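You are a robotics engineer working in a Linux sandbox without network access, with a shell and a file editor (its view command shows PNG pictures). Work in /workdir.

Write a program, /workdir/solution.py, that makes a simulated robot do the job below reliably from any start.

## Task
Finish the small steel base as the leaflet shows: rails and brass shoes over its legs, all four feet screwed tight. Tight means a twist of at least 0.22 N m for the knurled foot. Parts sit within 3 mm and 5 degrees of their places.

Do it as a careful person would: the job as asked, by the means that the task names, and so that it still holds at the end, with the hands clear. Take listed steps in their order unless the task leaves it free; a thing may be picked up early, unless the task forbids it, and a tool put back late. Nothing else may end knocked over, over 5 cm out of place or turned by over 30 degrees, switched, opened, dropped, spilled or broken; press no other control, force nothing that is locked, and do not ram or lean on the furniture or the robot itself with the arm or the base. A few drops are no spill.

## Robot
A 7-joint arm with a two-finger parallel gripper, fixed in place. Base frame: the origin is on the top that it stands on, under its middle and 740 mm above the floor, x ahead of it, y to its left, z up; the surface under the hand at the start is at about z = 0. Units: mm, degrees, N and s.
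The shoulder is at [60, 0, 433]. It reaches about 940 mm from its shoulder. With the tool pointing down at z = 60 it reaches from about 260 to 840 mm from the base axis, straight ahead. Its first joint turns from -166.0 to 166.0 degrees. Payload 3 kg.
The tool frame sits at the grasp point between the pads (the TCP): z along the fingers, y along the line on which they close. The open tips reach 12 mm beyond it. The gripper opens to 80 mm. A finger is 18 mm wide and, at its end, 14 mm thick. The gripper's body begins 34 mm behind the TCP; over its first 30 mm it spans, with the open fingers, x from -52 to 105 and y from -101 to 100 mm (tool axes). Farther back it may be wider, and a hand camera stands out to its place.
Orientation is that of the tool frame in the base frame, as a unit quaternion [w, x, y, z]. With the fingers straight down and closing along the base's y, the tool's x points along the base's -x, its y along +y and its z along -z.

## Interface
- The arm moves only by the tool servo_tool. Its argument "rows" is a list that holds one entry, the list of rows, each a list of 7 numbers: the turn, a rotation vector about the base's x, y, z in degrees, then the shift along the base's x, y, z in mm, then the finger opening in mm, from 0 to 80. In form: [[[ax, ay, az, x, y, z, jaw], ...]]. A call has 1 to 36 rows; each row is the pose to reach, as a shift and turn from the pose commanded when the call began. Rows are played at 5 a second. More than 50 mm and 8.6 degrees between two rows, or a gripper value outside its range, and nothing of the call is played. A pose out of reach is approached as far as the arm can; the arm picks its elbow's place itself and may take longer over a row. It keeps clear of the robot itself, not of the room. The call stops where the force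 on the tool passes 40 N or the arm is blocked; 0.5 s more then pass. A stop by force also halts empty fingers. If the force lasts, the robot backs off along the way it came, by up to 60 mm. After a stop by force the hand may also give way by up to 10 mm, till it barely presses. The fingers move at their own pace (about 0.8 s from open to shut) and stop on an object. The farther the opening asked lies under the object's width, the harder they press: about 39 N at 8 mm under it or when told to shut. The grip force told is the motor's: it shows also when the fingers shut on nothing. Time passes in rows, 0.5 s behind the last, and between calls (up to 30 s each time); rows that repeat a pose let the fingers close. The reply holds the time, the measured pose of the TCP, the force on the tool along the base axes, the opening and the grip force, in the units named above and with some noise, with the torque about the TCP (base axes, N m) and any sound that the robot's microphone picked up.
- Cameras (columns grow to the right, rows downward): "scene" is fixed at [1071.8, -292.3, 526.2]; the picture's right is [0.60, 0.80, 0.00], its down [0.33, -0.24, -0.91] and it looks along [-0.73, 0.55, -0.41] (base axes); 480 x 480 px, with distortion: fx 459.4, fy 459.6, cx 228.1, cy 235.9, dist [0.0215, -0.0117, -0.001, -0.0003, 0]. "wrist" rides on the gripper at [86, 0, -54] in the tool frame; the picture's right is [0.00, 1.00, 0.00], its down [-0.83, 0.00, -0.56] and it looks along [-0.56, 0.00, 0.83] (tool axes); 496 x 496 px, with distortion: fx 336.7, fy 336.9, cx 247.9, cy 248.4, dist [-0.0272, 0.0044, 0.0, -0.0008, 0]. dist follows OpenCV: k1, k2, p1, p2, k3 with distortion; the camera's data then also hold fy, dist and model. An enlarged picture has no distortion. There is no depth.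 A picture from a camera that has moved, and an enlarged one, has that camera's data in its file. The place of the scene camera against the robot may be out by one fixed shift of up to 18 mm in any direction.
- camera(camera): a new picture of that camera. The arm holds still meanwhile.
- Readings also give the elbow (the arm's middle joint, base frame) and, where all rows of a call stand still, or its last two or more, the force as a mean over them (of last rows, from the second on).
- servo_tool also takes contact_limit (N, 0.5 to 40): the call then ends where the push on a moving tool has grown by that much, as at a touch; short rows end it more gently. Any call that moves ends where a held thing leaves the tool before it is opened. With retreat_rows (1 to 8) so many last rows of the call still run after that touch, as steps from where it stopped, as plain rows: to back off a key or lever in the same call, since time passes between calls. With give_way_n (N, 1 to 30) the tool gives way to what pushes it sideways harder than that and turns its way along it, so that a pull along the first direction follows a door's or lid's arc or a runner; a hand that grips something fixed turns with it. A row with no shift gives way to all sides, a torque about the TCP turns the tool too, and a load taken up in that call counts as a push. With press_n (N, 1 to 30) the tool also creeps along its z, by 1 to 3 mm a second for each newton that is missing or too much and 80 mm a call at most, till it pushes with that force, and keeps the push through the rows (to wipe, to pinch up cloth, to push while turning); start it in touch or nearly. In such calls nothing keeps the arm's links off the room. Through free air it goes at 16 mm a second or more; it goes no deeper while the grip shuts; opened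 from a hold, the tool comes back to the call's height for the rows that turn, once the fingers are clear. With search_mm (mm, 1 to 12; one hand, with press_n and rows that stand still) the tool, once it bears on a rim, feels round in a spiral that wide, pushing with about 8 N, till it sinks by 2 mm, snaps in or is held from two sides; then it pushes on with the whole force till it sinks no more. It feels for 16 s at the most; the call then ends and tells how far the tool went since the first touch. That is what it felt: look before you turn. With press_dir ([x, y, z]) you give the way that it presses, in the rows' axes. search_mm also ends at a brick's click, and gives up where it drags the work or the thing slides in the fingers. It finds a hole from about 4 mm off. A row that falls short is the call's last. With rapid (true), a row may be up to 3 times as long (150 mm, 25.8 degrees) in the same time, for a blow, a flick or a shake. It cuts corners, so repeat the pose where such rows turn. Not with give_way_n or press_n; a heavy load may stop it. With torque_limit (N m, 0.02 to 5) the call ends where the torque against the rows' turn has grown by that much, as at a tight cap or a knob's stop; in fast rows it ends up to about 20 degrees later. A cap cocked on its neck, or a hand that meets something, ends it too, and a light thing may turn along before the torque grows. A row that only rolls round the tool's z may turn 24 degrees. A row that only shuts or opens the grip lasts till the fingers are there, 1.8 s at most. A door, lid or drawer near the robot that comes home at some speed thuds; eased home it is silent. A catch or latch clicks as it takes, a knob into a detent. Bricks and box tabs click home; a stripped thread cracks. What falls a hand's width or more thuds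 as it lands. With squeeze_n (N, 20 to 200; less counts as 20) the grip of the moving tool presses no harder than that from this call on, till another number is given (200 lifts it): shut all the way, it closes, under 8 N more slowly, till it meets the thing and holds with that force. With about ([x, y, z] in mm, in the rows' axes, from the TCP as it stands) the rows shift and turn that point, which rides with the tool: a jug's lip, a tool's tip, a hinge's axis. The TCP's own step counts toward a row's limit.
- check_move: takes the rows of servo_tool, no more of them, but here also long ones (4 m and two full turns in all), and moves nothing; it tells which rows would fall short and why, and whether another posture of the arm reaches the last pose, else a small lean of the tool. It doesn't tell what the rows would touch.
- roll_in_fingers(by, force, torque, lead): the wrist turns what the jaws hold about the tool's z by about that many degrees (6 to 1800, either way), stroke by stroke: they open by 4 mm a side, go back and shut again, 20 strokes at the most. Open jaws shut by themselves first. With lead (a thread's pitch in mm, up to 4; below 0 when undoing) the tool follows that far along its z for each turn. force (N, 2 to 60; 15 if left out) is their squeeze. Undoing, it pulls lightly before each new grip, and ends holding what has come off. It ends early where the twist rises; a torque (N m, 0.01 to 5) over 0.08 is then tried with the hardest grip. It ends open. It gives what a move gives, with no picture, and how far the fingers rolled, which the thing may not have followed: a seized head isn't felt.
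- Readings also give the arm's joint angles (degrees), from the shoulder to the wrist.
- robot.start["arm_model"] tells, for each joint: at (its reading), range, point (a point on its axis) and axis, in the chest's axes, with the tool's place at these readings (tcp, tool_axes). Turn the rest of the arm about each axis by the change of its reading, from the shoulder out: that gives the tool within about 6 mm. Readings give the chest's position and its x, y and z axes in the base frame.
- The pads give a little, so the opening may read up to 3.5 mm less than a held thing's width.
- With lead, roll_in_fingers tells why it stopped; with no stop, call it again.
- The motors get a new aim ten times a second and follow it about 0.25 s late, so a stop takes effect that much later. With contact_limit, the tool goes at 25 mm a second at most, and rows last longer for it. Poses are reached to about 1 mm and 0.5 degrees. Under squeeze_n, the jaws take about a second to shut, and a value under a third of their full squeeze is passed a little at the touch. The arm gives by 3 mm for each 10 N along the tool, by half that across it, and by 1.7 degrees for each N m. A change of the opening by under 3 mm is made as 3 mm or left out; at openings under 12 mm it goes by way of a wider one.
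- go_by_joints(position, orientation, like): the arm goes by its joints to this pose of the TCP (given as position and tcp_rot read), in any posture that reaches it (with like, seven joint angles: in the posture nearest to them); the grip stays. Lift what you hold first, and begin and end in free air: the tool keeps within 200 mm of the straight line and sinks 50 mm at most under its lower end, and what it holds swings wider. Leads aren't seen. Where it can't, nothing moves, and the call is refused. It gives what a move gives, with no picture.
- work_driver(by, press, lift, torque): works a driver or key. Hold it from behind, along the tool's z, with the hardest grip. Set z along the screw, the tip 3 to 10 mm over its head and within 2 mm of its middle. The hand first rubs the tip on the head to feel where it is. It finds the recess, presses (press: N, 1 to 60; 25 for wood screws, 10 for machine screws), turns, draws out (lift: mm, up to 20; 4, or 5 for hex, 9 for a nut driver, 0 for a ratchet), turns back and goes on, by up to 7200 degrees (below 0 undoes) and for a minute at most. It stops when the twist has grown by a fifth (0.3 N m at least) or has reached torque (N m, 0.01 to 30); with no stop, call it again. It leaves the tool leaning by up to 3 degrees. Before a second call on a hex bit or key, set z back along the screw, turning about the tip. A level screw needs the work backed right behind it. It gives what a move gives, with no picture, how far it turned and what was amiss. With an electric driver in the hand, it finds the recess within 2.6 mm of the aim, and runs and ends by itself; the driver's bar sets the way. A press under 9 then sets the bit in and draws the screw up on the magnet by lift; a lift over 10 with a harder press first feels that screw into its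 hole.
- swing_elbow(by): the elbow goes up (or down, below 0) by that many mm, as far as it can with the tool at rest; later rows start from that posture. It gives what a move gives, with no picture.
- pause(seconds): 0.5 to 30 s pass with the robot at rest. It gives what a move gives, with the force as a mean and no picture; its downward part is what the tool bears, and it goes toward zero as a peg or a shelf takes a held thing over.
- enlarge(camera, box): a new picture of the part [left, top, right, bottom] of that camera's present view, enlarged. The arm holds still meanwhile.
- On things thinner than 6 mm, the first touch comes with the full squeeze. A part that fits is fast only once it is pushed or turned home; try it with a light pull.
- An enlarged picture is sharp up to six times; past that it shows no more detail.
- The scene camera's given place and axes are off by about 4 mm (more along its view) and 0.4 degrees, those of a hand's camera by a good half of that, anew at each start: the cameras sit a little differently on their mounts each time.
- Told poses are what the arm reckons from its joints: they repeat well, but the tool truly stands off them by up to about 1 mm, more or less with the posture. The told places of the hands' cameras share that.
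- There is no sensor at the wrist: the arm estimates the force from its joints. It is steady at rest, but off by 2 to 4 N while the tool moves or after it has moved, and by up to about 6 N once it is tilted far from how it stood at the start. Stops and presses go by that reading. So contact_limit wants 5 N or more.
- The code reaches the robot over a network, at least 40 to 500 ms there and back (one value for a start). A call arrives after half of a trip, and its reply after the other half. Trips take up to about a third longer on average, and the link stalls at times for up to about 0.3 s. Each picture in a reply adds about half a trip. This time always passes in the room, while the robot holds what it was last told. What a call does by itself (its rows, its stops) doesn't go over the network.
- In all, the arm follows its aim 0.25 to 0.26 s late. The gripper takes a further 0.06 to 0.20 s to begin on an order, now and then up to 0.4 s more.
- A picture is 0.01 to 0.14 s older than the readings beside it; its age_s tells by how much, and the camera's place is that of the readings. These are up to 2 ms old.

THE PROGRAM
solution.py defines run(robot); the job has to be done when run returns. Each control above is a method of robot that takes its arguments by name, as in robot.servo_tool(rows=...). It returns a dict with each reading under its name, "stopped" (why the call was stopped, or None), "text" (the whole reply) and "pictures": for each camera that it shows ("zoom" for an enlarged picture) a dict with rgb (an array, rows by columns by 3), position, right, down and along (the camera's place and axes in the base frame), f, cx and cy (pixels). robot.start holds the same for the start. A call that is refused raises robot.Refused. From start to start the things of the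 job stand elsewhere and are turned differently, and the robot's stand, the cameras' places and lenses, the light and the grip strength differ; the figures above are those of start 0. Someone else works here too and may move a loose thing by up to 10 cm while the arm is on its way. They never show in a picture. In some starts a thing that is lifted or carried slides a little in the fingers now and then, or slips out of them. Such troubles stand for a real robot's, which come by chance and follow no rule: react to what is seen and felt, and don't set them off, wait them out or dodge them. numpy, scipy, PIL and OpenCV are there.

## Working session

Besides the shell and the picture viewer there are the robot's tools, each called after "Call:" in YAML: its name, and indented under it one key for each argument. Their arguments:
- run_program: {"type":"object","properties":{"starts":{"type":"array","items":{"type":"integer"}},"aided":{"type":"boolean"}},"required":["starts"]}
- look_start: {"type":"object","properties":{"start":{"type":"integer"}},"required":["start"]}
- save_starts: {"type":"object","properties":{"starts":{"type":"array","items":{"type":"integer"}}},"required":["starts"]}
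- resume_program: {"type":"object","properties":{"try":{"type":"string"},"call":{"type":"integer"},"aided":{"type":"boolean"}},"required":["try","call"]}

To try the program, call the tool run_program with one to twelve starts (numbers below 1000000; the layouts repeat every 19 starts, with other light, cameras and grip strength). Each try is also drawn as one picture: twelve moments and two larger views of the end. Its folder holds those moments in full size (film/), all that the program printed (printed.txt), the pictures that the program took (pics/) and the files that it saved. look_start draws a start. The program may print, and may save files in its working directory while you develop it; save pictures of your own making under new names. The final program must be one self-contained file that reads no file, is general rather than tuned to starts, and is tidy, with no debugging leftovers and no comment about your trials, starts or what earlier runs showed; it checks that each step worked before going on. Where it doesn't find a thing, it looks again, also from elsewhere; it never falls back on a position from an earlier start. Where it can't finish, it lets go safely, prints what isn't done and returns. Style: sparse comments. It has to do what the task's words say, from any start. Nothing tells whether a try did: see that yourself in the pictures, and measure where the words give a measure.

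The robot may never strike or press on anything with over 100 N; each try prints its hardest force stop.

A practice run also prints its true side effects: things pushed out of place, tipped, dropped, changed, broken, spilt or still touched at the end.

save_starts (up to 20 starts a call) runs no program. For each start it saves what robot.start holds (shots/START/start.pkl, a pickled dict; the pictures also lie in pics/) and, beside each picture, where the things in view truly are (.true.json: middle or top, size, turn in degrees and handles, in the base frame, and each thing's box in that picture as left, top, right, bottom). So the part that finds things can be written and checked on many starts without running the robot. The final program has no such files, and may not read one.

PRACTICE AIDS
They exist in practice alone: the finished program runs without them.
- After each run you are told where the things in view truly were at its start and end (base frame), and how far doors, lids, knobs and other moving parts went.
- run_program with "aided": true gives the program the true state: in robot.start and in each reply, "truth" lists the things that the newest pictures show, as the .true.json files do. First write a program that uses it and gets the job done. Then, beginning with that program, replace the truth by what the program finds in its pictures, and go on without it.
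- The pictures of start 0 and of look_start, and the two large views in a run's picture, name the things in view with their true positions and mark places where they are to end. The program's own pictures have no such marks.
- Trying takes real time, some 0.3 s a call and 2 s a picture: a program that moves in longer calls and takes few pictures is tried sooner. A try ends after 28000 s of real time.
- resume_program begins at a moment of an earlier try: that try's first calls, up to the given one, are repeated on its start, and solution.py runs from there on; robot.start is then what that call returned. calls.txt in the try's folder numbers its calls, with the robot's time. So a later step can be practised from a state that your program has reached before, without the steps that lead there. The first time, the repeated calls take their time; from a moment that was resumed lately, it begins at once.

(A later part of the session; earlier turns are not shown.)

```bash
cd /workdir; cat dev/p4_plan.py
```

```text
# ---------------------------------------------------------------- planning

TIPPING = 108


def cheapest(options, judge, enough=12):
    """options are (cost, ...); judge refuses one, or gives a further cost and its result. Gives both for the best."""
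    best = None
    for cost, *option in sorted(options, key=lambda o: o[0]):
        if best and (cost >= best[0] - 1 or not enough):
            break
        verdict = judge(*option)
        enough -= bool(verdict)
        if verdict and (not best or cost + verdict[0] < best[0]):
            best = cost + verdict[0], verdict[1]
    return best


def depth(tilt):
    """How far the fingertips reach below the grasp point."""
    return 12 * np.cos(np.radians(tilt)) + 9.5 * abs(np.sin(np.radians(tilt)))


class Grasp:
    """grip is the tool's pose in the part's frame; lifts are the moves, in the room's frame, that free the part."""

    def __init__(self, part, grip, width, jaw, lifts):
        self.part, self.grip, self.width, self.jaw, self.lifts = part, grip, width, jaw, lifts


class Planner:
    def __init__(self, arm, room):
        self.arm, self.room, self.refused = arm, room, []

    def approach(self, pose):
        """The way in to a grasp: from where it is last looked at, down, and then along the fingers."""
        near = pose + pose.axis(2) * -38
        look = Pose([*near.p[:2], pose.p[2] + 62], pose.R)
        return [self.arm.unfold(look), self.arm.unfold(near, FOLDED + 3), pose]

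    def clearance(self, poses, jaw, solids, held=None, own=()):
        """The least room that the hand, and the points held in it, have along the poses."""
        least = 30.0
        for pose in poses:
            body = self.arm.body(pose)
            least = min(least, body[:, 2].min(), gap(body, [*solids, *own], least),
                        gap(pose(finger_skin(round(jaw))), solids, least) + 3.5)
            if held is not None:
                least = min(least, gap(pose(held), solids, least) + 3.5)
            if least < 0:
                break
        return least

    def strain(self, poses, jaw, solids, own=()):
        """A cost for poses that are near the end of the reach or near other things; None where they can't be."""
        spare = min(map(self.arm.spare, poses))
        room = self.clearance(poses, jaw, solids, own=own) if spare > 0 else 0
        return max(25 - spare, 0) / 2 + 2 * max(11 - room, 0) if room > 4.5 else None

    def holds(self, part):
        """Ways to take the part: cost, tool pose, width between the pads, and whether it can be fitted so."""
        kind, pose = part.kind, part.pose
        if kind in RAILS:
            end = kind.size[0] / 2 - 28
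            for turn, hole, tilt in itertools.product((0, 180), range(32, int(2 * end - 25), 6), (10, 0, 20, -10, 30, 40)):
                grasp = pose * spin(rz(turn)) * Pose([end - hole, 0, depth(tilt) - 12.2], tool(180, tilt))
                cost = abs(tilt - 10) / 3 + abs(hole - 68) / 8 + max(abs(end - hole) - 60, 0) / 4
                yield cost, grasp, 44, 44 <= hole <= 80 and tilt >= 0
            return
        standing = abs(part.lean - 90) > 45
        first = pose.yaw if standing else bearing(pose.axis(2))
        for yaw, tilt in itertools.product(range(0, 360, 15 if standing else 90), (0, 12, -12, 24, -24, 35, 45, 55)):
            endwise = not standing and yaw % 180 > 0
            corner = np.radians(abs(wrap(yaw, 90))) if kind is SHOE else 0
            point = pose([0, 0, -kind.size[2] / 2]) if endwise else part.middle
            point[2] = max(part.middle[2] + (9.3 if kind is SHOE and standing else 3 * (part.lean < 45)), depth(tilt) + 2.2)
            grasp = Pose(point, tool(first + yaw, tilt))
            askew = slant(-grasp.R.inv().apply(pose.axis(2)))
            width = kind.size[2] + 2 if endwise else kind.size[1] * (np.cos(corner) + np.sin(corner))
            cost = abs(tilt) / 6 + askew / 4 + 8 * endwise + 14 * corner
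            yield cost, grasp, int(width + 0.5), askew < 57 and not corner

    def seat(self, kind, grip, jaw):
        """The best open slot for a part held so. Gives the cost, and the slot's number and the part's turn in it."""
        solids = self.room.solids(*self.room.loose)
        turns = range(0, 360, 180 if kind in RAILS else 90 if kind is SHOE else 30)

        def judge(i, turn):
            pose = self.room.slot(kind, i) * spin(rz(turn)) * grip
            cost = self.strain([pose, pose + UP * 45, pose + UP * 100], jaw, solids)
            return cost is not None and (cost, (i, turn))

        return cheapest([(abs(self.arm.polar(self.room.slot(kind, i) * spin(rz(turn)) * grip)[3] - 20) / 50, i, turn)
                           for i in self.room.open_slots(kind) for turn in turns], judge)

    def lifts(self, part, pose, width, solids):
        """How to get the part up and away; from under the robot's plate it has to go sideways first."""
        skin, bare = part.skin(), self.room.elbow_room()
        held, need = pose.inv()(skin), min(gap(skin, solids) + 2.5, 9)
        options = [(abs(rise - 90) / 100, [Pose(self.arm.unfold(pose + UP * z).p - pose.p) for z in (25, rise)])
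                   for rise in (90, 160, 40)]
        options += [(2 + back / 40, [Pose(UP * 6), *(Pose(p.p - pose.p) for p in (aside, self.arm.unfold(aside + UP * 70)))])
                    for back in (25, 50) for aside in [pose + UP * 6 + pose.axis(2) * -back] if slant(-pose.axis(2)) > 20]
        if gap(skin, STAND, 70) < 70:
            pitches = (0, 15, 25, 35) if part.kind in RAILS else (0,)
            for pitch, yaw, shift, rise in itertools.product(pitches, range(0, 360, 45), (20, 40, 60, 85, 110), (70, 140)):
                out = rz(part.pose.yaw + yaw).apply([1, 0, 0])
                if (not pitch or yaw % 180 == 0) and out @ (part.middle - self.arm.shoulder) > 0:
                    heel = Pose(part.middle - out * part.kind.size[0] / 2)
                    free = heel * Pose(out * shift + UP * 10, Rot.from_rotvec(np.cross(out, UP) * pitch, degrees=True)) * heel.inv()
                    options.append((3 + shift / 15 + pitch / 12 + rise / 200, [Pose(UP * 8), free, free + UP * rise]))

        def judge(moves):
            marks = [pose] + [m * pose for m in moves]
            path = straight(*marks, mm=22)
            if min(map(self.arm.spare, marks)) < 0 or self.clearance(path, width, solids, held) < min(need, 4.5):
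                return None
            low = np.vstack([p(held) for p in path])
            low = low[(low[:, 2] < 110) & (np.min([s.distance(low * [1, 1, 0]) for s in part.solids()], axis=0) > 22)]
            if len(moves) > 2 and bare(low).min(initial=99) < 10:
                return None
            onward = self.arm.arc(marks[-1], self.arm.above(marks[-1], 400 if part.kind is LONG else 330))
            room = self.clearance(path[len(path) // 3:] + onward, width, solids, held)
            return room > min(need, 4.5) and (max(min(need + 4, 13) - room, 0) / 2, moves)

        return cheapest(options, judge)

    def grasp(self, part, to_fit=True, without=(), suits=None):
        """The best grasp of a part, one that it can be fitted with if so asked. Gives the cost and the grasp."""
        solids, own = self.room.solids(part, *without), part.solids()

        def judge(pose, width, play):
            if any(norm(pose.p - p.p) < 12 and angle(pose.R, p.R) < 8 for p in self.refused):
                return None
            way = self.approach(pose)
            cost = self.strain(way[::-1], width + play, solids, own)
            if cost is None:
                return None
            grip, first = part.pose.inv() * pose, way[0]
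            if self.clearance(self.arm.arc(self.arm.above(first), first), width + play, solids) < 4.5:
                return None
            seat = self.seat(part.kind, grip, width + 10) if to_fit else (0,)
            lifts = seat and self.lifts(part, pose, width, solids)
            if lifts and (suits is None or suits(grip)):
                return cost + seat[0] + lifts[0], Grasp(part, grip, width, width + play, lifts[1])
            return None

        options = [(cost + abs(self.arm.polar(pose)[3] - 20) / 50 + extra, pose, width, play)
                   for cost, pose, width, fits in self.holds(part) if fits or not to_fit
                   for extra, play in ((0, 14), (2, 9), (6, 5))]
        return cheapest(options, judge)

    def berth(self, part, grip, lean, away_from=None, handy=True):
        """A tool pose that sets the held part down on bare table at that lean; if handy, ready to be fitted."""
        held, solids = grip.inv(), self.room.solids(part)
        tilt = min(range(-58, 59), key=lambda t: abs(slant(tool(0, t).apply(held.axis(2))) - lean) + abs(t) / 500)
        if abs(slant(tool(0, tilt).apply(held.axis(2))) - lean) > 5:
            return None
        room, need = self.room.elbow_room(solids), 14 if part.kind in RAILS else 42
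        ticks = np.arange(-400, 401, 25)
        spots = part.middle * [1, 1, 0] + np.array([[x, y, 0] for x in ticks for y in ticks])
        spots = spots[np.abs(np.linalg.norm((spots - self.arm.shoulder)[:, :2], axis=1) - 530) < 200]
        if away_from:
            spots = spots[np.min([s.distance(spots) for s in away_from.solids()], axis=0) > 130]
        options, now = [], (part.pose * grip).R
        for yaw in range(0, 360, 15 if part.kind in RAILS else 45):
            there = Part(part.kind, spin(tool(yaw, tilt)) * held)
            skin = there.skin(20)
            origin = -np.r_[there.middle[:2], skin[:, 2].min()]
            least = room(spots[:, None] + skin + origin).min(1)
            options += [(norm(spot - part.middle) + angle(tool(yaw, tilt), now) / 2 + 2 * max(need + 30 - free, 0),
                         Pose(spot + origin, tool(yaw, tilt))) for spot, free in zip(spots, least) if free > need]
        checks = 25
        for _, pose in sorted(options, key=lambda o: o[0]):
            if self.strain([pose, pose + UP * 60, pose + UP * 130], part.kind.size[1] + 14, solids) == 0:
                there = Part(part.kind, pose * held)
                if lean == TIPPING:
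                    there.pose = part.kind.lying(there.middle, bearing(there.pose.axis(2)), *part.kind.rests[1])
                if not handy or self.grasp(there, without=[part]):
                    return pose
                checks -= 1
                if not checks:
                    break
        return None

    def drag(self, part, without=()):
        """For a rail that can't be gripped: where to press on it with the fingertips, and the shift to slide it by."""
        solids, skin = self.room.solids(part, *without), part.skin(15)
        bare, need = self.room.elbow_room(), min(gap(skin, solids) - 1, 10)
        out = part.pose.axis(1) * np.sign(part.pose.axis(1) @ (part.middle - self.arm.shoulder))
        presses = []
        for along, tilt in itertools.product((0, 20, -20, 45, -45, 70, -70), (0, 8, 13, 17, 21, 26)):
            edge = 12 * np.sin(np.radians(tilt)) - 9 * np.cos(np.radians(tilt)) if tilt else 0
            point = part.pose([along, 0, 0]) - out * (edge + min(tilt, 14)) + UP * depth(tilt)
            for yaw in (180, 0) if not tilt else (180,):
                pose = Pose(point, tool(bearing(out) + yaw, tilt))
                if self.arm.spare(pose) > 0:
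                    presses.append((abs(along) + tilt / 2 + max(15 - self.arm.spare(pose), 0), pose))
        presses = [pose for _, pose in sorted(presses, key=lambda p: p[0])
                   if self.strain([pose, pose + UP * 50], 50, solids) is not None][:8]
        fallback = None
        for length, turn in itertools.product((30, 50, 70, 90, 115, 140), (0, 35, -35, 65, -65, 180)):
            shift = rz(turn).apply(-out) * length
            swept = np.vstack([skin + shift * t for t in (0.2, 0.4, 0.6, 0.8, 1.0, 1.15)])
            if gap(swept, solids) < need or bare(skin + shift).min() < min(bare(skin).min(), 15):
                continue
            pose = next((p for p in presses if self.strain([p + UP * 50, p, p + shift / 2, p + shift, p + shift + UP * 70],
                                                           50, solids) is not None), None)
            if pose:
                after = self.grasp(Part(part.kind, part.pose + shift * 0.8), without=[part, *without])
                if after and after[0] < 12:
                    return pose, shift
                fallback = (pose, shift) if after or turn == 0 else fallback
        return fallback

    def blockers(self, part):
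        """The loose parts that have to go before this one can be got at."""
        def free(without):
            return self.grasp(part, False, without) or (part.kind in RAILS and self.drag(part, without))

        gaps = {p: gap(part.skin(), p.solids(), 160) for p in self.room.loose if p is not part}
        near = sorted((p for p in gaps if gaps[p] < 160), key=lambda p: -gaps[p])
        if not free(near):
            return []
        for other in list(near):
            if free([p for p in near if p is not other]):
                near.remove(other)
        return near[::-1]
```

```bash
cd /workdir; cat dev/p5_job.py
```

```text
# ---------------------------------------------------------------- the job

ENTRY = {LONG: 60.0, SHORT: 46.0, SHOE: 32.0, FOOT: 15.0}  # height over its slot at which a part meets the leg
THREAD, LEAD, TORQUE = 6.0, 1.25, 0.45
WOUND = 120.0  # the hand's roll that leaves the wrist a full stroke for screwing in


class Job:
    def __init__(self, robot):
        self.robot, self.arm = robot, Arm(robot)
        self.eyes = Eyes(self.arm)
        self.room = Room(self.eyes)
        self.planner = Planner(self.arm, self.room)
        self.held, self.grip, self.tight = None, None, set()
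        scene = View(robot.start["pictures"]["scene"])
        self.bench, self.front = scene.ground(100) * [1, 1, 0], scene.eye

    def go(self, pose, jaw=None, rest=4):
        """Through free air: directly where that is near and clear, else by way of a cruising height."""
        arm, solids = self.arm, self.room.solids(self.held)
        held = self.held and Part(self.held.kind, self.grip.inv()).skin(14)
        routes = [(arm.above(arm.goal, radius, z), arm.above(pose, radius, z))
                  for z in (CRUISE, CRUISE + 60) for radius in (330, 400, 500)]
        near = norm((pose.p - arm.goal.p)[:2]) < 260 and angle(pose.R, arm.goal.R) < (15 if self.held else 60)
        width = arm.opening if self.held else max(arm.opening, jaw or 0)
        need = min(self.planner.clearance([arm.goal, pose], width, solids, held) - 1.5, 14)
        best = None
        for marks in [()] * int(near and arm.astray() < 35) + routes:
            path = arm.arc(arm.goal, *marks, pose)
            room = min(self.planner.clearance(path, width, solids, held),
                       min(map(arm.spare, path)) - min(arm.spare(arm.goal), 0) + 30)
            best = max(best or (room, marks), (room, marks), key=lambda b: b[0])
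            if room >= need:
                break
        if best[0] < min(need, 3):
            raise Trouble("no free way for the hand was found")
        pace = 35.0 if self.held else 45.0
        for mark in best[1]:
            arm.cruise(arm.arc(arm.goal, mark, mm=pace), jaw)
        arm.play(arm.arc(arm.goal, pose, mm=pace) + [pose] * rest, jaw=jaw)
        if rest > 2:
            arm.trim()

    def overlook(self, point):
        v = self.arm.polar(Pose(point))
        point = self.arm.unpolar(np.r_[np.clip(v[0], 340, 680), np.clip(v[1], -115, 115), 0, 0, 0, 0, 0]).p
        self.go(self.eyes.post(point, bearing(point - self.arm.shoulder) + 180, 34, 780, 0), jaw=80)

    def survey(self, *kinds):
        """Looks over the table from one place after another till all parts of these kinds are known."""
        spots = [(0, -130), (-250, -90), (250, -90), (0, -340), (0, 30), (-330, -330), (330, -330)]
        for n, (x, y) in enumerate(spots):
            self.overlook(self.room.base([x, y, 0]))
            self.room.scan(0.6 if n else 1.0)
            if not any(self.room.missing(kind) > 0 for kind in kinds):
                return

    def fix_base(self, pairs):
        """Takes the base's pose from points in its frame and where they were seen."""
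        own, seen = (np.array(p) for p in zip(*pairs))
        R, a, b = self.room.base.R, own - own.mean(0), seen - seen.mean(0)
        if len(own) > 1:
            R = rz(np.degrees(np.arctan2(np.cross(a, b)[:, 2].sum(), (a * b)[:, :2].sum())))
        if np.abs(R.apply(a) - b)[:, :2].max() > 4:
            return False
        self.room.base = Pose(seen.mean(0) - R.apply(own.mean(0)), R)
        return True

    def find_base(self):
        room, before = self.room, self.room.base
        kind, z = BASE, 22
        rails = [SLOTS[k][i] for k, i in room.filled if k is LONG]
        if rails:
            edges = join(*((slot(LONG.edges[0]), LONG.edges[1]) for slot in rails))
            kind, z = Kind("base", BASE.size, edges, yaws=before.yaw + np.arange(-45, 46, 3), least=0.3, apart=40), 94
        centre = self.bench if before is None else before.p
        for shift in ((0, 0), (-110, 0), (0, 150), (0, -150), (140, 0)):
            self.overlook(centre + rz(bearing(centre)).apply([*shift, 0]))
            view = self.eyes.wide()
            for pose in Plan(view, view.ground(z), 520, 2.0, STAND + view.fingers).peaks(kind)[:2]:
                backward = pose.axis(1) @ (self.front - pose.p) > 0 if before is None else pose.axis(0) @ before.axis(0) < 0
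                room.base = Pose([*pose.p[:2], LEG_TOP], pose.R * rz(180 * backward))
                if room.fit_rails(self.eyes.zoom(room.base(LEGS - 40 * UP), 40)) if rails else self.fit_rings(view):
                    return
                room.base = before
        raise Trouble("the base wasn't found")

    def fit_rings(self, view):
        legs = [leg for leg in LEGS if not hidden(view.eye, self.room.base(leg)[None], view.fingers, 4)[0]]
        pairs = [(leg, self.eyes.spot(RING, self.room.base(leg), 14)) for leg in legs]
        pairs = [(leg, found[0]) for leg, found in pairs if found]
        return len(pairs) >= 3 and self.fix_base(pairs)

    def sight(self, kind, point, R, twice=True):
        """Measures a round thing with the hand turned by R: from two sides, so that errors of the camera's place cancel."""
        solids, camera = self.room.solids(self.held), self.eyes.expected(spin(R))
        held = self.held and Part(self.held.kind, self.grip.inv())
        rim, skin, options = point + circle(kind.size[0] / 2 + 4, z=1.5, n=8)[0], held and held.skin(14), []
        for u, v in itertools.product((0, -0.3, 0.3, -0.55, 0.55), (-0.55, -0.35, -0.15, 0.05)):
            ray = camera.axes @ [u, v, 1] / norm([u, v, 1])
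            for distance in (130, 160, 195, 240) if slant(-ray) < 56 else ():
                pose = Pose(point - ray * distance - camera.eye, R)
                near = fingers(self.arm.opening, pose) + (Part(held.kind, pose * held.pose).solids() if held else [])
                if (self.arm.spare(pose) > 5 and not hidden(pose.p + camera.eye, rim, near, 2).any()
                        and not hidden(pose.p + camera.eye, rim + UP * 2, solids, 0).any()
                        and self.planner.clearance([pose], self.arm.opening, solids, skin) > 15):
                    options.append((distance / 8 + slant(-ray) / 3 + 10 * abs(u), ray, pose))
                    break
        lines = []
        while options and len(lines) < 1 + twice:
            option = min(options, key=lambda o: o[0] + sum(2 * max(28 - np.degrees(norm(o[1] - r)), 0) for _, r in lines))
            options = [o for o in options if norm(o[1] - option[1]) > 0.25]
            self.go(option[2])
            found = self.eyes.spot(kind, point, 8) or (None if lines else self.eyes.spot(kind, point, 30))
            if found:
                point = found[0]
                lines.append((found[1].eye, (point - found[1].eye) / norm(point - found[1].eye)))
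        if not lines:
            raise Missing(f"the {kind.name} wasn't seen")
        across = [np.eye(3) - np.outer(ray, ray) for _, ray in lines]
        return np.linalg.solve(sum(across) + 0.001 * np.eye(3), sum(a @ eye for a, (eye, _) in zip(across, lines)) + 0.001 * point)

    def check_grip(self):
        """Looks at how the part lies in the fingers now."""
        part, arm = self.held, self.arm
        if arm.opening < 20:
            raise Trouble(f"the {part.kind.name} isn't in the fingers")
        kind, held = part.kind, self.grip.inv()
        view = self.eyes.wide() if kind in RAILS else self.eyes.zoom((arm.at * held)([0, 0, -17]), 36)
        slack = (3, 3, 3, 3, 3, 0) if kind is FOOT else (3, 1.5, 3, 1.5, 3, 1)
        fits = [fit(view, kind.outline, arm.at * held, slack, (2.5, 1.2, 0.7, 0.45))]
        for pitch in (0, -5, 5, -11, 11, -19, 19, -30, 30, -42, 42):
            if best_of(fits)[0] > (0.86 if pitch in (0, -5, 5) else 0.7):
                break
            pose = arm.at * spin(ry(pitch)) * held
            if kind in RAILS:
                pose = fit(view, kind.outline, pose, (0, *slack[1:]), (5, 2.5, 1))[1]
            slid = [pose + (pose.axis(0) if kind in RAILS else view.axes[:, 1]) * s for s in np.arange(-14, 14.1, 1.0)]
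            slid.sort(key=lambda p: -support(view, kind.outline, p, give=0.7).mean())
            fits += [fit(view, kind.outline, p, slack, (2, 1.2, 0.7, 0.45)) for p in slid[:3]]
        share, pose = best_of(fits)
        note('grip', round(fits[0][0], 2), round(share, 2), len(fits), (arm.at.inv() * pose).p - held.p, round(slant((arm.at * held).R.inv().apply(pose.axis(2))), 1))  # DBG
        if share < 0.6:
            raise Trouble(f"the {kind.name} wasn't made out in the fingers")
        part.pose, self.grip = pose, pose.inv() * arm.at

    def pick(self, grasp):
        arm, room, part = self.arm, self.room, grasp.part
        note('PICK', part.kind.name, part.middle.round(0), round(part.lean), 'grip', grasp.grip.p.round(0), 'tilt', round(slant(-(part.pose * grasp.grip).axis(2))), 'jaw', grasp.jaw, 'lifts', len(grasp.lifts))  # DBG
        planned = part.pose * grasp.grip
        way = self.planner.approach(planned)
        self.go(arm.above(way[0]), jaw=grasp.jaw, rest=0)
        if not arm.can_follow(arm.arc(arm.goal, way[0]) + straight(*way, *(m * planned for m in grasp.lifts))):
            note('refused')  # DBG
            self.planner.refused.append(planned)
            return False
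        self.go(way[0], jaw=grasp.jaw)
        view = self.eyes.wide()
        for other in room.loose:
            skin = other.skin(12)
            if other is not part and gap(planned(finger_skin(grasp.jaw)), other.solids()) < 12 and view.shows(skin).mean() > 0.3:
                room.locate(other, view)
        if not room.locate(part, view):
            room.loose.remove(part)
            again = part.kind not in RAILS and room.identify(part.kind, part.pose)
            if not again:
                raise Trouble(f"the {part.kind.name} isn't where it was")
            room.loose.append(again)
            return False
        pose = min((p for _, p, _, _ in self.planner.holds(part)), key=lambda p: norm(p.p - planned.p) + angle(p.R, planned.R))
        way = self.planner.approach(pose)
        if self.planner.clearance(way[1:], grasp.jaw, room.solids(part)) < 3.8:
            note('no room')  # DBG
            return False
        if arm.feel(*way[1:], limit=7) and norm(arm.at.p - pose.p) > 2.5 and arm.feel(pose, limit=6):
            if norm(arm.at.p - pose.p) > 3:
                self.planner.refused.append(planned)
                arm.move(way[1], way[0], mm=15)
                raise Trouble(f"the fingers met something on the way to the {part.kind.name}")
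        arm.grip(0)
        note('shut', arm.opening)  # DBG
        if not part.kind.size[1] - 6 < arm.opening < grasp.width + 2.5:
            arm.grip(grasp.jaw)
            arm.move(way[1], way[0], mm=15)
            raise Trouble(f"the fingers missed the {part.kind.name}")
        self.held, self.grip = part, part.pose.inv() * arm.at
        arm.move(*(m * pose for m in grasp.lifts), mm=18, deg=4, rest=2)
        if grasp.width < part.kind.size[1] + 1:
            self.check_grip()
        return True

    def let_go(self):
        self.arm.grip(round(self.arm.opening + 12))
        self.held = None
        self.arm.move(self.arm.goal + UP * 85, mm=18, rest=3)

    def set_down(self, lean, **wishes):
        part = self.held
        pose = self.planner.berth(part, self.grip, lean, **wishes) or self.planner.berth(part, self.grip, lean, handy=False)
        if pose is None:
            raise Trouble(f"there is no room to put the {part.kind.name} down")
        note('SET DOWN', lean, pose.p.round(0))  # DBG
        self.go(pose + UP * 60, rest=2)
        self.arm.move(pose + UP * 18, mm=15)
        self.arm.feel(pose + UP * -2, limit=5)
        if self.arm.at.p[2] > pose.p[2] + 8:
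            self.arm.feel(pose + UP * -2, limit=6)
        part.pose = self.arm.at * self.grip.inv()
        if lean == TIPPING:
            part.pose = part.kind.lying(part.middle, bearing(part.pose.axis(2)), *part.kind.rests[1])
        self.let_go()

    def sink(self, seat):
        """Lowers the held part to this pose, and circles a little where it catches. Tells whether it got there."""
        arm, goal = self.arm, seat * self.grip + UP * -1.0
        for attempt in range(5):
            arm.feel(goal, limit=6 if attempt < 3 else 9)
            height = arm.at.p[2] - goal.p[2] - 1
            note('sink', round(height, 1), (arm.at.p - goal.p)[:2])  # DBG
            if height < 1.5:
                return True
            if attempt in (1, 3):
                centre = goal + UP * (height - 0.5)
                arm.play([centre + rz(1200 * s).apply([2.8 * np.sin(np.pi * s), 0, 0]) for s in np.linspace(0, 1, 34)],
                         may_stop=True)
        return False

    def install(self):
        part, kind, arm, room = self.held, self.held.kind, self.arm, self.room
        loose = THREAD if kind is FOOT else 0.0
        for _ in range(3):
            found = self.planner.seat(kind, self.grip, kind.size[1] + 10)
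            if not found:
                raise Trouble(f"the {kind.name} can't be fitted as it lies in the fingers")
            i, turn = found[1]
            slot = SLOTS[kind][i] * spin(rz(turn))
            R = (room.base * slot * self.grip).R
            if kind in RAILS:
                ends = [slot([s * (kind.size[0] / 2 - 28), 0, 0]) * [1, 1, 0] for s in np.array([1, -1]) * np.sign(self.grip.axis(0)[0])]
                first = self.sight(RING, room.base(ends[0]), R)
                pairs = [(ends[0], first), (ends[1], self.sight(RING, room.base(ends[1]) - room.base(ends[0]) + first, R, False))]
            else:
                mark, own = (RING, LEGS[i]) if kind is SHOE else (BORE, SLOTS[SHOE][i].p)
                pairs = [(own, self.sight(mark, room.base(own), R))]
            note('SLOT', i, turn, [(seen - room.base(own)).round(1) for own, seen in pairs])  # DBG
            moved = norm(pairs[0][1] - room.base(pairs[0][0]))
            if not self.fix_base(pairs):
                raise Trouble("the legs aren't where they were")
            if moved > 5 and kind is SHOE:
                mark, own = (BORE, SLOTS[SHOE][3 - i].p) if (SHOE, 3 - i) in room.filled else (RING, LEGS[3 - i])
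                self.fix_base(pairs + [(own, self.sight(mark, room.base(own), R, False))])
                self.fix_base(pairs)
            seat = room.base * slot
            self.go((seat + UP * (ENTRY[kind] + 22)) * self.grip)
            self.check_grip()
            if kind is FOOT:
                seat = Pose(seat.p, Rot.align_vectors([UP], [part.pose.axis(2)])[0] * part.pose.R)
            arm.move((seat + UP * (ENTRY[kind] + 4)) * self.grip, mm=5, deg=1.5, rest=2)
            note('over', (seat.inv() * arm.at * self.grip.inv()).p, round(wrap((arm.at * self.grip.inv()).yaw - seat.yaw), 2))  # DBG
            entered = seat + UP * (ENTRY[kind] - 10 if kind in RAILS else loose)
            if self.sink(entered):
                self.check_grip()
                high = max(part.pose([s * kind.size[0] / 2, 0, 0])[2] for s in (-1, 1)) - entered.p[2]
                note('entered', round(high, 1), round(part.lean, 1))  # DBG
                if high < 5.5 and (kind not in RAILS or self.sink(seat)):
                    self.let_go()
                    room.loose.remove(part)
                    if kind is FOOT:
                        room.filled.add((kind, i))
                    elif not self.seated(kind, i):
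                        raise Trouble(f"the {kind.name} wasn't seen in its place")
                    return
            arm.move(arm.goal + UP * (seat.p[2] + ENTRY[kind] + 25 - (arm.at * self.grip.inv()).p[2]), mm=5, rest=2)
            self.check_grip()
        raise Trouble(f"the {kind.name} didn't go onto its leg")

    def seated(self, kind, i):
        """Looks whether a part sits in this slot, and notes it."""
        room, slot = self.room, self.room.slot(kind, i)
        if kind is FOOT:
            there = self.foot_height(i) is not None
        else:
            view = self.eyes.zoom(Part(kind, slot).skin(30), 14)
            solids = [s for s in room.solids() if s.middle[2] + s.extent[2] > slot.p[2] + 1]
            solids += [Solid(15, 15, (-60, 0), room.base * Pose(leg)) for leg in LEGS if kind in RAILS]
            share, pose = fit(view, kind.outline, slot, (1, 1, 3, 0.3, 0.3, 1.5), (2.5, 1.2, 0.6), solids, 0.6)
            note('height', kind.name, i, round(share, 2), pose.p - slot.p)  # DBG
            there = share > 0.55 and norm((pose.p - slot.p)[:2]) < 3 and pose.p[2] - slot.p[2] < 3
        if there:
            room.filled.add((kind, i))
        return there

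    def hand_over(self, kind, i, roll):
        return tool(bearing(self.room.slot(kind, i).p - self.arm.shoulder) + roll)

    def foot_height(self, i):
        """Measures how far over its slot a foot stands, and the base by it. None where there is no foot."""
        slot = self.room.slot(FOOT, i)
        try:
            top = self.sight(HEAD, slot.p + UP * THREAD / 2, self.hand_over(FOOT, i, WOUND))
        except Missing:
            return None
        height = top[2] - slot.p[2]
        note('foot', i, top - slot.p)  # DBG
        self.fix_base([(SLOTS[FOOT][i].p + UP * height, top)])
        return height

    def screw(self, i):
        """Turns a foot that stands in its leg till it is down and tight."""
        arm, room, firm = self.arm, self.room, False
        for _ in range(9):
            height = self.foot_height(i)
            if height is None:
                room.filled.discard((FOOT, i))
                raise Trouble("the foot wasn't seen in its leg")
            if firm and height < 2.5:
                self.tight.add(i)
                return
            grasp = Pose(room.slot(FOOT, i).p + UP * (height - 3.5), self.hand_over(FOOT, i, WOUND - 150 * firm))
            self.go(grasp + UP * 30, jaw=52)
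            if arm.feel(grasp, limit=7) and arm.at.p[2] > grasp.p[2] + 3 and arm.feel(grasp, limit=7):
                raise Trouble("the fingers met something on the way to the foot")
            if firm:
                self.roll(by=-540, lead=-LEAD)
            firm = not firm and self.roll(by=1800, lead=LEAD, torque=TORQUE) and self.roll(by=60, lead=LEAD, torque=TORQUE)
            arm.grip(52)
            room.base = room.base + (arm.at.p - grasp.p) * [1, 1, 0]
            arm.move(arm.goal + UP * 45, mm=15)
        raise Trouble("a foot didn't get tight")

    def roll(self, **how):
        """Tells whether the twist rose to the torque asked for."""
        reply = self.robot.roll_in_fingers(force=15, **how)
        stopped = self.arm.read(reply)
        self.arm.goal = self.arm.at
        note('roll', reply.get('fingers rolled'), stopped, reply.get('sound'), self.arm.at.p, self.arm.joints)  # DBG
        return "rose to the torque" in (stopped or "")

    def make_way(self, kind):
        """No part of the kind can be taken and fitted as it lies: moves one of them, or what is in its way."""
        planner, parts = self.planner, sorted(self.room.parts(kind), key=lambda p: norm(p.middle - self.arm.shoulder))

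        def shift(part, lean, **wishes):
            found = planner.grasp(part, False, suits=lambda grip: planner.berth(part, grip, lean, **wishes))
            if found and self.pick(found[1]):
                self.set_down(lean, **wishes)
                self.survey(kind)
            return found

        def rest(part):
            return min((tilt for tilt, _ in part.kind.rests), key=lambda tilt: abs(tilt - part.lean))

        for part in parts:
            if rest(part) == 180 and (shift(part, TIPPING) or shift(part, 180, handy=False, away_from=part)):
                return
            if rest(part) < 180 and shift(part, rest(part)):
                return
        for part in parts if kind in RAILS else ():
            found = planner.drag(part)
            if found:
                self.drag(part, *found)
                return self.survey(kind)
        for part in parts:
            for other in planner.blockers(part):
                if shift(other, rest(other), away_from=part, handy=False):
                    return
        planner.refused.clear()
        raise Trouble(f"no way was found to take the {kind.name}")

    def drag(self, part, pose, shift):
        arm = self.arm
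        note('DRAG', part.middle.round(0), 'tilt', round(slant(-pose.axis(2))), 'spare', round(arm.spare(pose)), shift.round(0))  # DBG
        self.go(pose + UP * 50, jaw=50)
        before = part.pose
        if not self.room.locate(part, self.eyes.wide()):
            raise Trouble(f"the {part.kind.name} isn't where it was")
        pose = pose + (part.pose.p - before.p)
        arm.move(pose + UP * 12, mm=12)
        for _ in range(3):
            if not arm.feel(pose + UP * -2.5, limit=6) or arm.at.p[2] < pose.p[2] + 2.5:
                break
        else:
            raise Trouble(f"the fingers met something on the way to the {part.kind.name}")
        pressed = Pose([*pose.p[:2], arm.at.p[2] - 2.5], pose.R)
        note('pressed', arm.at.p - pose.p)  # DBG
        arm.move(pressed, pressed + shift, mm=6, rest=1)
        arm.move(arm.goal + UP * 70, mm=18)
        part.pose = part.pose + shift

    def advance(self, kind):
        """One step towards having all parts of the kind in place."""
        if self.room.missing(kind) > 0:
            self.survey(kind)
        if not self.room.parts(kind):
            raise Trouble(f"no loose {kind.name} was found")
        grasps = [g for g in map(self.planner.grasp, self.room.parts(kind)) if g]
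        if not grasps:
            self.make_way(kind)
        elif self.pick(min(grasps, key=lambda g: g[0])[1]):
            self.install()

    def empty_hand(self):
        """Puts down what is still held, and raises the hand clear."""
        arm = self.arm
        arm.play([arm.goal] * 2, may_stop=True)
        if self.held and arm.opening < 20:
            self.room.loose.remove(self.held)
            self.held = None
        arm.move(arm.goal + UP * np.clip(250 - arm.goal.p[2], 0, 80 if arm.spare(arm.goal + UP * 80) > 0 else 25), mm=8, may_stop=True)
        if self.held:
            self.held.pose = arm.at * self.grip.inv()
            held = self.grip.inv()
            leans = [tilt for tilt, _ in self.held.kind.rests]
            self.set_down(min(leans, key=lambda lean: abs(lean - slant(tool(0).apply(held.axis(2))))), handy=False)

    def recover(self, kind):
        """After trouble: empties the hand and takes stock of the base, its slots and the loose parts."""
        self.empty_hand()
        self.find_base()
        self.survey()
        if self.room.missing(kind) > 0:
            for i in self.room.open_slots(kind):
                self.go(Pose(self.room.slot(kind, i).p + UP * (170 if kind in RAILS else 70), self.hand_over(kind, i, 0)), jaw=80)
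                self.seated(kind, i)

    def work(self):
        room = self.room
        self.find_base()
        room.fixed += [Solid(*ranges, room.base) for ranges in BEHIND]
        rings = room.base(LEGS)
        self.eyes.calibrate(min(rings, key=lambda r: abs(norm((r - self.arm.shoulder)[:2]) - 500)), self.go)
        self.find_base()
        self.survey(*SLOTS)
        note('FOUND', [(p.kind.name[:5], *p.middle.round().astype(int).tolist(), round(p.lean)) for p in room.loose])  # DBG
        for kind in SLOTS:
            troubled = False
            for _ in range(12 + 3 * len(SLOTS[kind])):
                standing = [i for k, i in room.filled if k is FOOT and i not in self.tight]
                if not standing and not room.open_slots(kind):
                    break
                try:
                    if troubled:
                        self.recover(kind)
                    troubled = False
                    if standing:
                        self.screw(standing[0])
                    elif room.open_slots(kind):
                        self.advance(kind)
                except (Trouble, self.robot.Refused) as trouble:
                    print(f"{trouble}; looking again")
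                    troubled = True
            if room.open_slots(kind):
                return

    def finish(self):
        try:
            self.empty_hand()
            self.go(self.arm.above(self.arm.goal, height=380), jaw=80, rest=1)
        except (Trouble, self.robot.Refused) as trouble:
            print(f"while clearing the hand: {trouble}")
        left = [f"{len(self.room.open_slots(kind))} x {kind.name} not fitted" for kind in SLOTS if self.room.open_slots(kind)]
        left += [f"{4 - len(self.tight)} x foot not screwed tight"] * (len(self.tight) < 4)
        print("Not done: " + ", ".join(left) if left else "The base is finished.")


def run(robot):
    job = Job(robot)
    try:
        job.work()
    except (Trouble, robot.Refused) as trouble:
        print(trouble)
    finally:
        job.finish()
```

```bash
cd /workdir; cat dev/dbg.py dev/ed.py dev/sm.sh dev/sp.py dev/lg.py dev/off.py dev/mk.sh dev/maps.py; ls runs | tail -30
```

```text
import pickle as _pk, time as _time
np.set_printoptions(suppress=True,linewidth=250,precision=2)
_LOG=[];_CALLS=[];_NOTES=[]
def note(*a): _NOTES.append(f"{SPY.n} t={SPY.last['t']:.0f} c={_time.process_time():.0f} "+' '.join(map(str,a)))
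_print=print
class _Abort(BaseException): pass
_MAXT=5
def print(*a):
    note('PRINT',*a); _print(*a)
    if sum('looking again' in n for n in _NOTES)==_MAXT and 'looking again' in str(a): Job.finish=lambda s:None; raise _Abort
class _Spy:
    def __init__(s,r): s.r=r; s.start=r.start; s.Refused=r.Refused; s.n=0; s.last=r.start; s.truth={}
    def __getattr__(s,name):
        f=getattr(s.r,name)
        def g(**kw):
            rep=f(**kw); s.n+=1
            if 'position' in rep: s.last=rep
            for p in rep.get('pictures',{}).values():
                _LOG.append(dict(p,rgb=cv2.imencode('.jpg',p['rgb'],[1,97])[1],n=s.n,tag='wide' if name=='camera' else 'zoom',truth=rep.get('truth'),tcp=s.last['position'],quat=s.last['tcp_rot'],opening=s.last['opening']))
            if rep.get('stopped') and 'as much as was asked' not in rep['stopped'] and name=='servo_tool': note('STOPPED',rep['stopped'])
            if any(k.startswith(('sound','heard')) for k in rep): note('SOUND',[(k,v) for k,v in rep.items() if k.startswith(('sound','heard'))])
            _CALLS.append(f"{s.n} {name} { {k:v for k,v in kw.items() if k!='rows'} } rows={len(kw['rows'][0]) if 'rows' in kw else ''} | "+' ; '.join(l for l in rep['text'].split('\n') if not l.startswith(('chest','elbow','joints allow'))))
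            return rep
        return g
_run=run
def run(robot):
    global SPY
    SPY=_Spy(robot); t0=_time.time()
    try: _run(SPY)
    except _Abort: pass
    finally:
        note('real',round(_time.time()-t0))
        _pk.dump(_LOG,open('log.pkl','wb')); open('spy.txt','w').write('\n'.join(_CALLS)); open('notes.txt','w').write('\n'.join(_NOTES)+'\n')
def sub(f,a,b,n=1):
    s=open('/workdir/dev/'+f).read(); assert s.count(a)>=1,(f,a); open('/workdir/dev/'+f,'w').write(s.replace(a,b) if n==0 else s.replace(a,b,n))
def cut(f,a,b,new):
    s=open('/workdir/dev/'+f).read(); i=s.index(a); j=s.index(b,i) if b else len(s); open('/workdir/dev/'+f,'w').write(s[:i]+new+s[j:])
#!/bin/bash
# sm.sh RUN [pattern]
for d in $(ls -d /workdir/runs/$1_start* | sort -t t -k3 -n); do echo "== $(basename $d) $(tail -1 $d/notes.txt) picks=$(grep -c PICK $d/notes.txt)"; grep -E "${2:-PRINT|STOPPED|SOUND|DRAG|refused}" $d/notes.txt | cut -c1-${3:-150} | sed 's/ c=[0-9]*//'; done
import sys,re
run=sys.argv[1]; L=open(f'/workdir/runs/{run}/spy.txt').read().split('\n')
for a in sys.argv[2:]:
    a,b=(a.split('-')*2)[:2]
    for l in L[int(a)-1:int(b)]:
        l=re.sub(r' ; (mean force|moment|finger_force): [^;]*',' ',l); l=re.sub(r'(position|tcp_rot|wrist_force|joint angles|opening): ','',l).replace('servo_tool','sv').replace(', ',',').replace('  ',' ').replace('; the commanded pose is now the measured one','')
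        print(l[:330])
from ds import *
import cv2,sys
def log(run):
    L=pickle.load(open(glob.glob(f'/workdir/runs/{run}')[0]+'/log.pkl','rb'))
    for p in L: p['rgb']=cv2.imdecode(p['rgb'],1)
    return {p['n']:p for p in L}
def tile(ims,cols=3,size=496,out='/workdir/dev/a.png'):
    ims=[cv2.resize(np.ascontiguousarray(i[...,::-1]),(size,size),interpolation=cv2.INTER_AREA) for i in ims]
    while len(ims)%cols: ims.append(ims[0]*0)
    cv2.imwrite(out,np.vstack([np.hstack(ims[i:i+cols]) for i in range(0,len(ims),cols)]))
def label(im,t):
    im=np.ascontiguousarray(im).copy(); cv2.putText(im,str(t),(4,18),0,0.6,(255,0,0),2); return im
if __name__=='__main__':
    L=log(sys.argv[1]); tile([label(L[int(n)]['rgb'],n) for n in sys.argv[4:]],int(sys.argv[2]),int(sys.argv[3]))
# offline planner test on true layouts
from ds import *
import maps,sys,time
g=lib('p0_head.py','p1_vision.py','p2_arm.py','p3_room.py','p4_plan.py','p5_job.py'); g['note']=lambda *a:None; globals().update(g)
np.set_printoptions(suppress=True,linewidth=200,precision=0)
class R:
    def __init__(s,n): s.start=pickle.load(open(f'/workdir/shots/{n}/start.pkl','rb'))
def world(s):
    job=Job(R(s)); room=job.room; b=BASES[s]; room.base=Pose([b[0],b[1],140],rz(b[2])); room.fixed+=[Solid(*r,room.base) for r in BEHIND]; room.rack=room.base*Pose([215,-165,-121])
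    ij=np.stack(np.meshgrid(np.arange(361),np.arange(361)),-1)*5+room.CORNER; q=room.base.inv()(np.c_[ij.reshape(-1,2),np.zeros(361*361)]).reshape(361,361,3)
    room.table=(q[...,1]>-420)&(q[...,1]<300)&(np.abs(q[...,0])<650)&~((q[...,1]>153)&(q[...,0]<-90))
    for t in maps.truth(s):
        K={'long':LONG,'shor':SHORT,'bras':SHOE,'knur':FOOT}.get(t['name'][:4])
        if K:
            tilt=t['tilt']; P=Pose(t['centre'],rz(t['yaw'])*ry(tilt))*Pose([0,0,K.size[2]/2])
            p=Part(K,P)
            if all(norm(p.middle-o.middle)>10 for o in room.loose): room.loose.append(p)
    if s==18: room.loose+=[Part(SHOE,Pose([177,188,34.6],rz(25))),Part(FOOT,Pose([175,90,35]))]
    return job
if __name__=='__main__':
  for s in map(int,sys.argv[1:]):
    job=world(s); room=job.room; pl=job.planner; out=[]
    for K in SLOTS:
        n=0
        while room.parts(K) and room.open_slots(K) and n<8:
            n+=1; t0=time.time(); gs=[x for x in map(pl.grasp,room.parts(K)) if x]
            if gs:
                c,G=min(gs,key=lambda x:x[0]); i=pl.seat(K,G.grip,K.size[1]+10)[1][0]; room.filled.add((K,i)); room.loose.remove(G.part)
                out.append(f"{K.name[:2]}{c:.0f}/t{slant(-(G.part.pose*G.grip).axis(2)):.0f}{'j%d'%(G.jaw-K.size[1]) if G.jaw-K.size[1]<13 else ''}{'L' if len(G.lifts)>2 else ''}"+(f"[{time.time()-t0:.0f}s]" if time.time()-t0>4 else ''))
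            else:
                def pick(G): job.held,job.grip=G.part,G.grip; return True
                def set_down(lean,**w):
                    p=job.held; T=pl.berth(p,job.grip,lean,**w); p.pose=T*job.grip.inv(); job.held=None
                    if lean==TIPPING: p.pose=p.kind.lying(p.middle,bearing(p.pose.axis(2)),*p.kind.rests[1])
                    out.append(f"MOVE {p.kind.name[:2]} {lean} {p.middle}")
                def drag(p,pose,shift): p.pose=p.pose+shift*.9; out.append(f"DRAG t{slant(-pose.axis(2)):.0f} sp{job.arm.spare(pose):.0f} {shift}")
                job.pick,job.set_down,job.drag,job.survey=pick,set_down,drag,lambda *k:None
                try: job.make_way(K); out.append(f"[{time.time()-t0:.0f}s]")
                except Trouble as e: out.append(f"FAIL {K.name} {[p.middle for p in room.parts(K)]}"); break
    print(s,' '.join(out),flush=True)
#!/bin/bash
cd /workdir/dev; cat "$@" dbg.py > ../solution.py; python3 -m py_compile ../solution.py
from ds import *
import cv2,json,sys
def truth(s):
    T={}
    for f in glob.glob(f'/workdir/shots/{s}/pics/*.true.json'):
        d=json.load(open(f)); d=d if isinstance(d,list) else d.get('things',d)
        for t in d: T[(t['name'],tuple(t['centre']))]=t
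    for _,L,TT in load(f'00[78]_start{s}'):
        for t in TT: T[(t['name'],tuple(t['centre']))]=t
    return list(T.values())
if __name__=='__main__':
    ims=[]
    for s in map(int,sys.argv[1:]):
        im=np.full((520,480,3),255,np.uint8); k=0.36
        P=lambda x,y:(int(100+x*k),int(260-y*k))
        def box(c,l,w,yaw,col,th=1):
            a=np.radians(yaw); R=np.array([[np.cos(a),-np.sin(a)],[np.sin(a),np.cos(a)]])
            pts=np.array([P(*(c[:2]+R@[i*l/2,j*w/2])) for i,j in((1,1),(1,-1),(-1,-1),(-1,1))]); cv2.polylines(im,[pts],True,col,th); return R
        box(np.array([-20,46]),340,342,0,(0,0,0)); cv2.circle(im,P(60,0),int(776*k),(200,200,200)); cv2.circle(im,P(60,0),int(200*k),(200,200,200))
        b=BASES[s]; R=box(np.array(b[:2]),274,184,b[2],(90,90,90),2)
        box(np.array(b[:2])+R@[215,-165],240,40,b[2],(0,150,0))
        for t in truth(s):
            c=np.array(t['centre']); n=t['name']
            if 'long' in n: box(c,306,44,t['yaw'],(20,50,120),2)
            elif 'short' in n: box(c,216,44,t['yaw'],(0,180,230),2)
            elif 'shoe' in n: box(c,30,30,t['yaw'],(0,100,255),2)
            elif 'foot' in n: cv2.circle(im,P(*c[:2]),6,(255,0,0) if t['tilt']>20 else (0,0,0),-1)
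            if t.get('tilt',0) and 'foot' not in n: print(s,t)
        cv2.putText(im,str(s),(4,20),0,0.7,(0,0,255),2); ims.append(im)
    while len(ims)%4: ims.append(ims[0]*0)
    cv2.imwrite('a.png',np.vstack([np.hstack(ims[i:i+4]) for i in range(0,len(ims),4)]))
008_start17
008_start7
008_start8
009_start4
010_start4
011_start4
012_start18
012_start4
012_start9
013_start4
014_start4
015_start4
016_start10
016_start2
016_start4
017_start20
017_start21
017_start23
017_start26
017_start28
017_start29
017_start30
017_start31
017_start32
017_start33
017_start34
017_start35
018_start20
019_start33
020_start34
```

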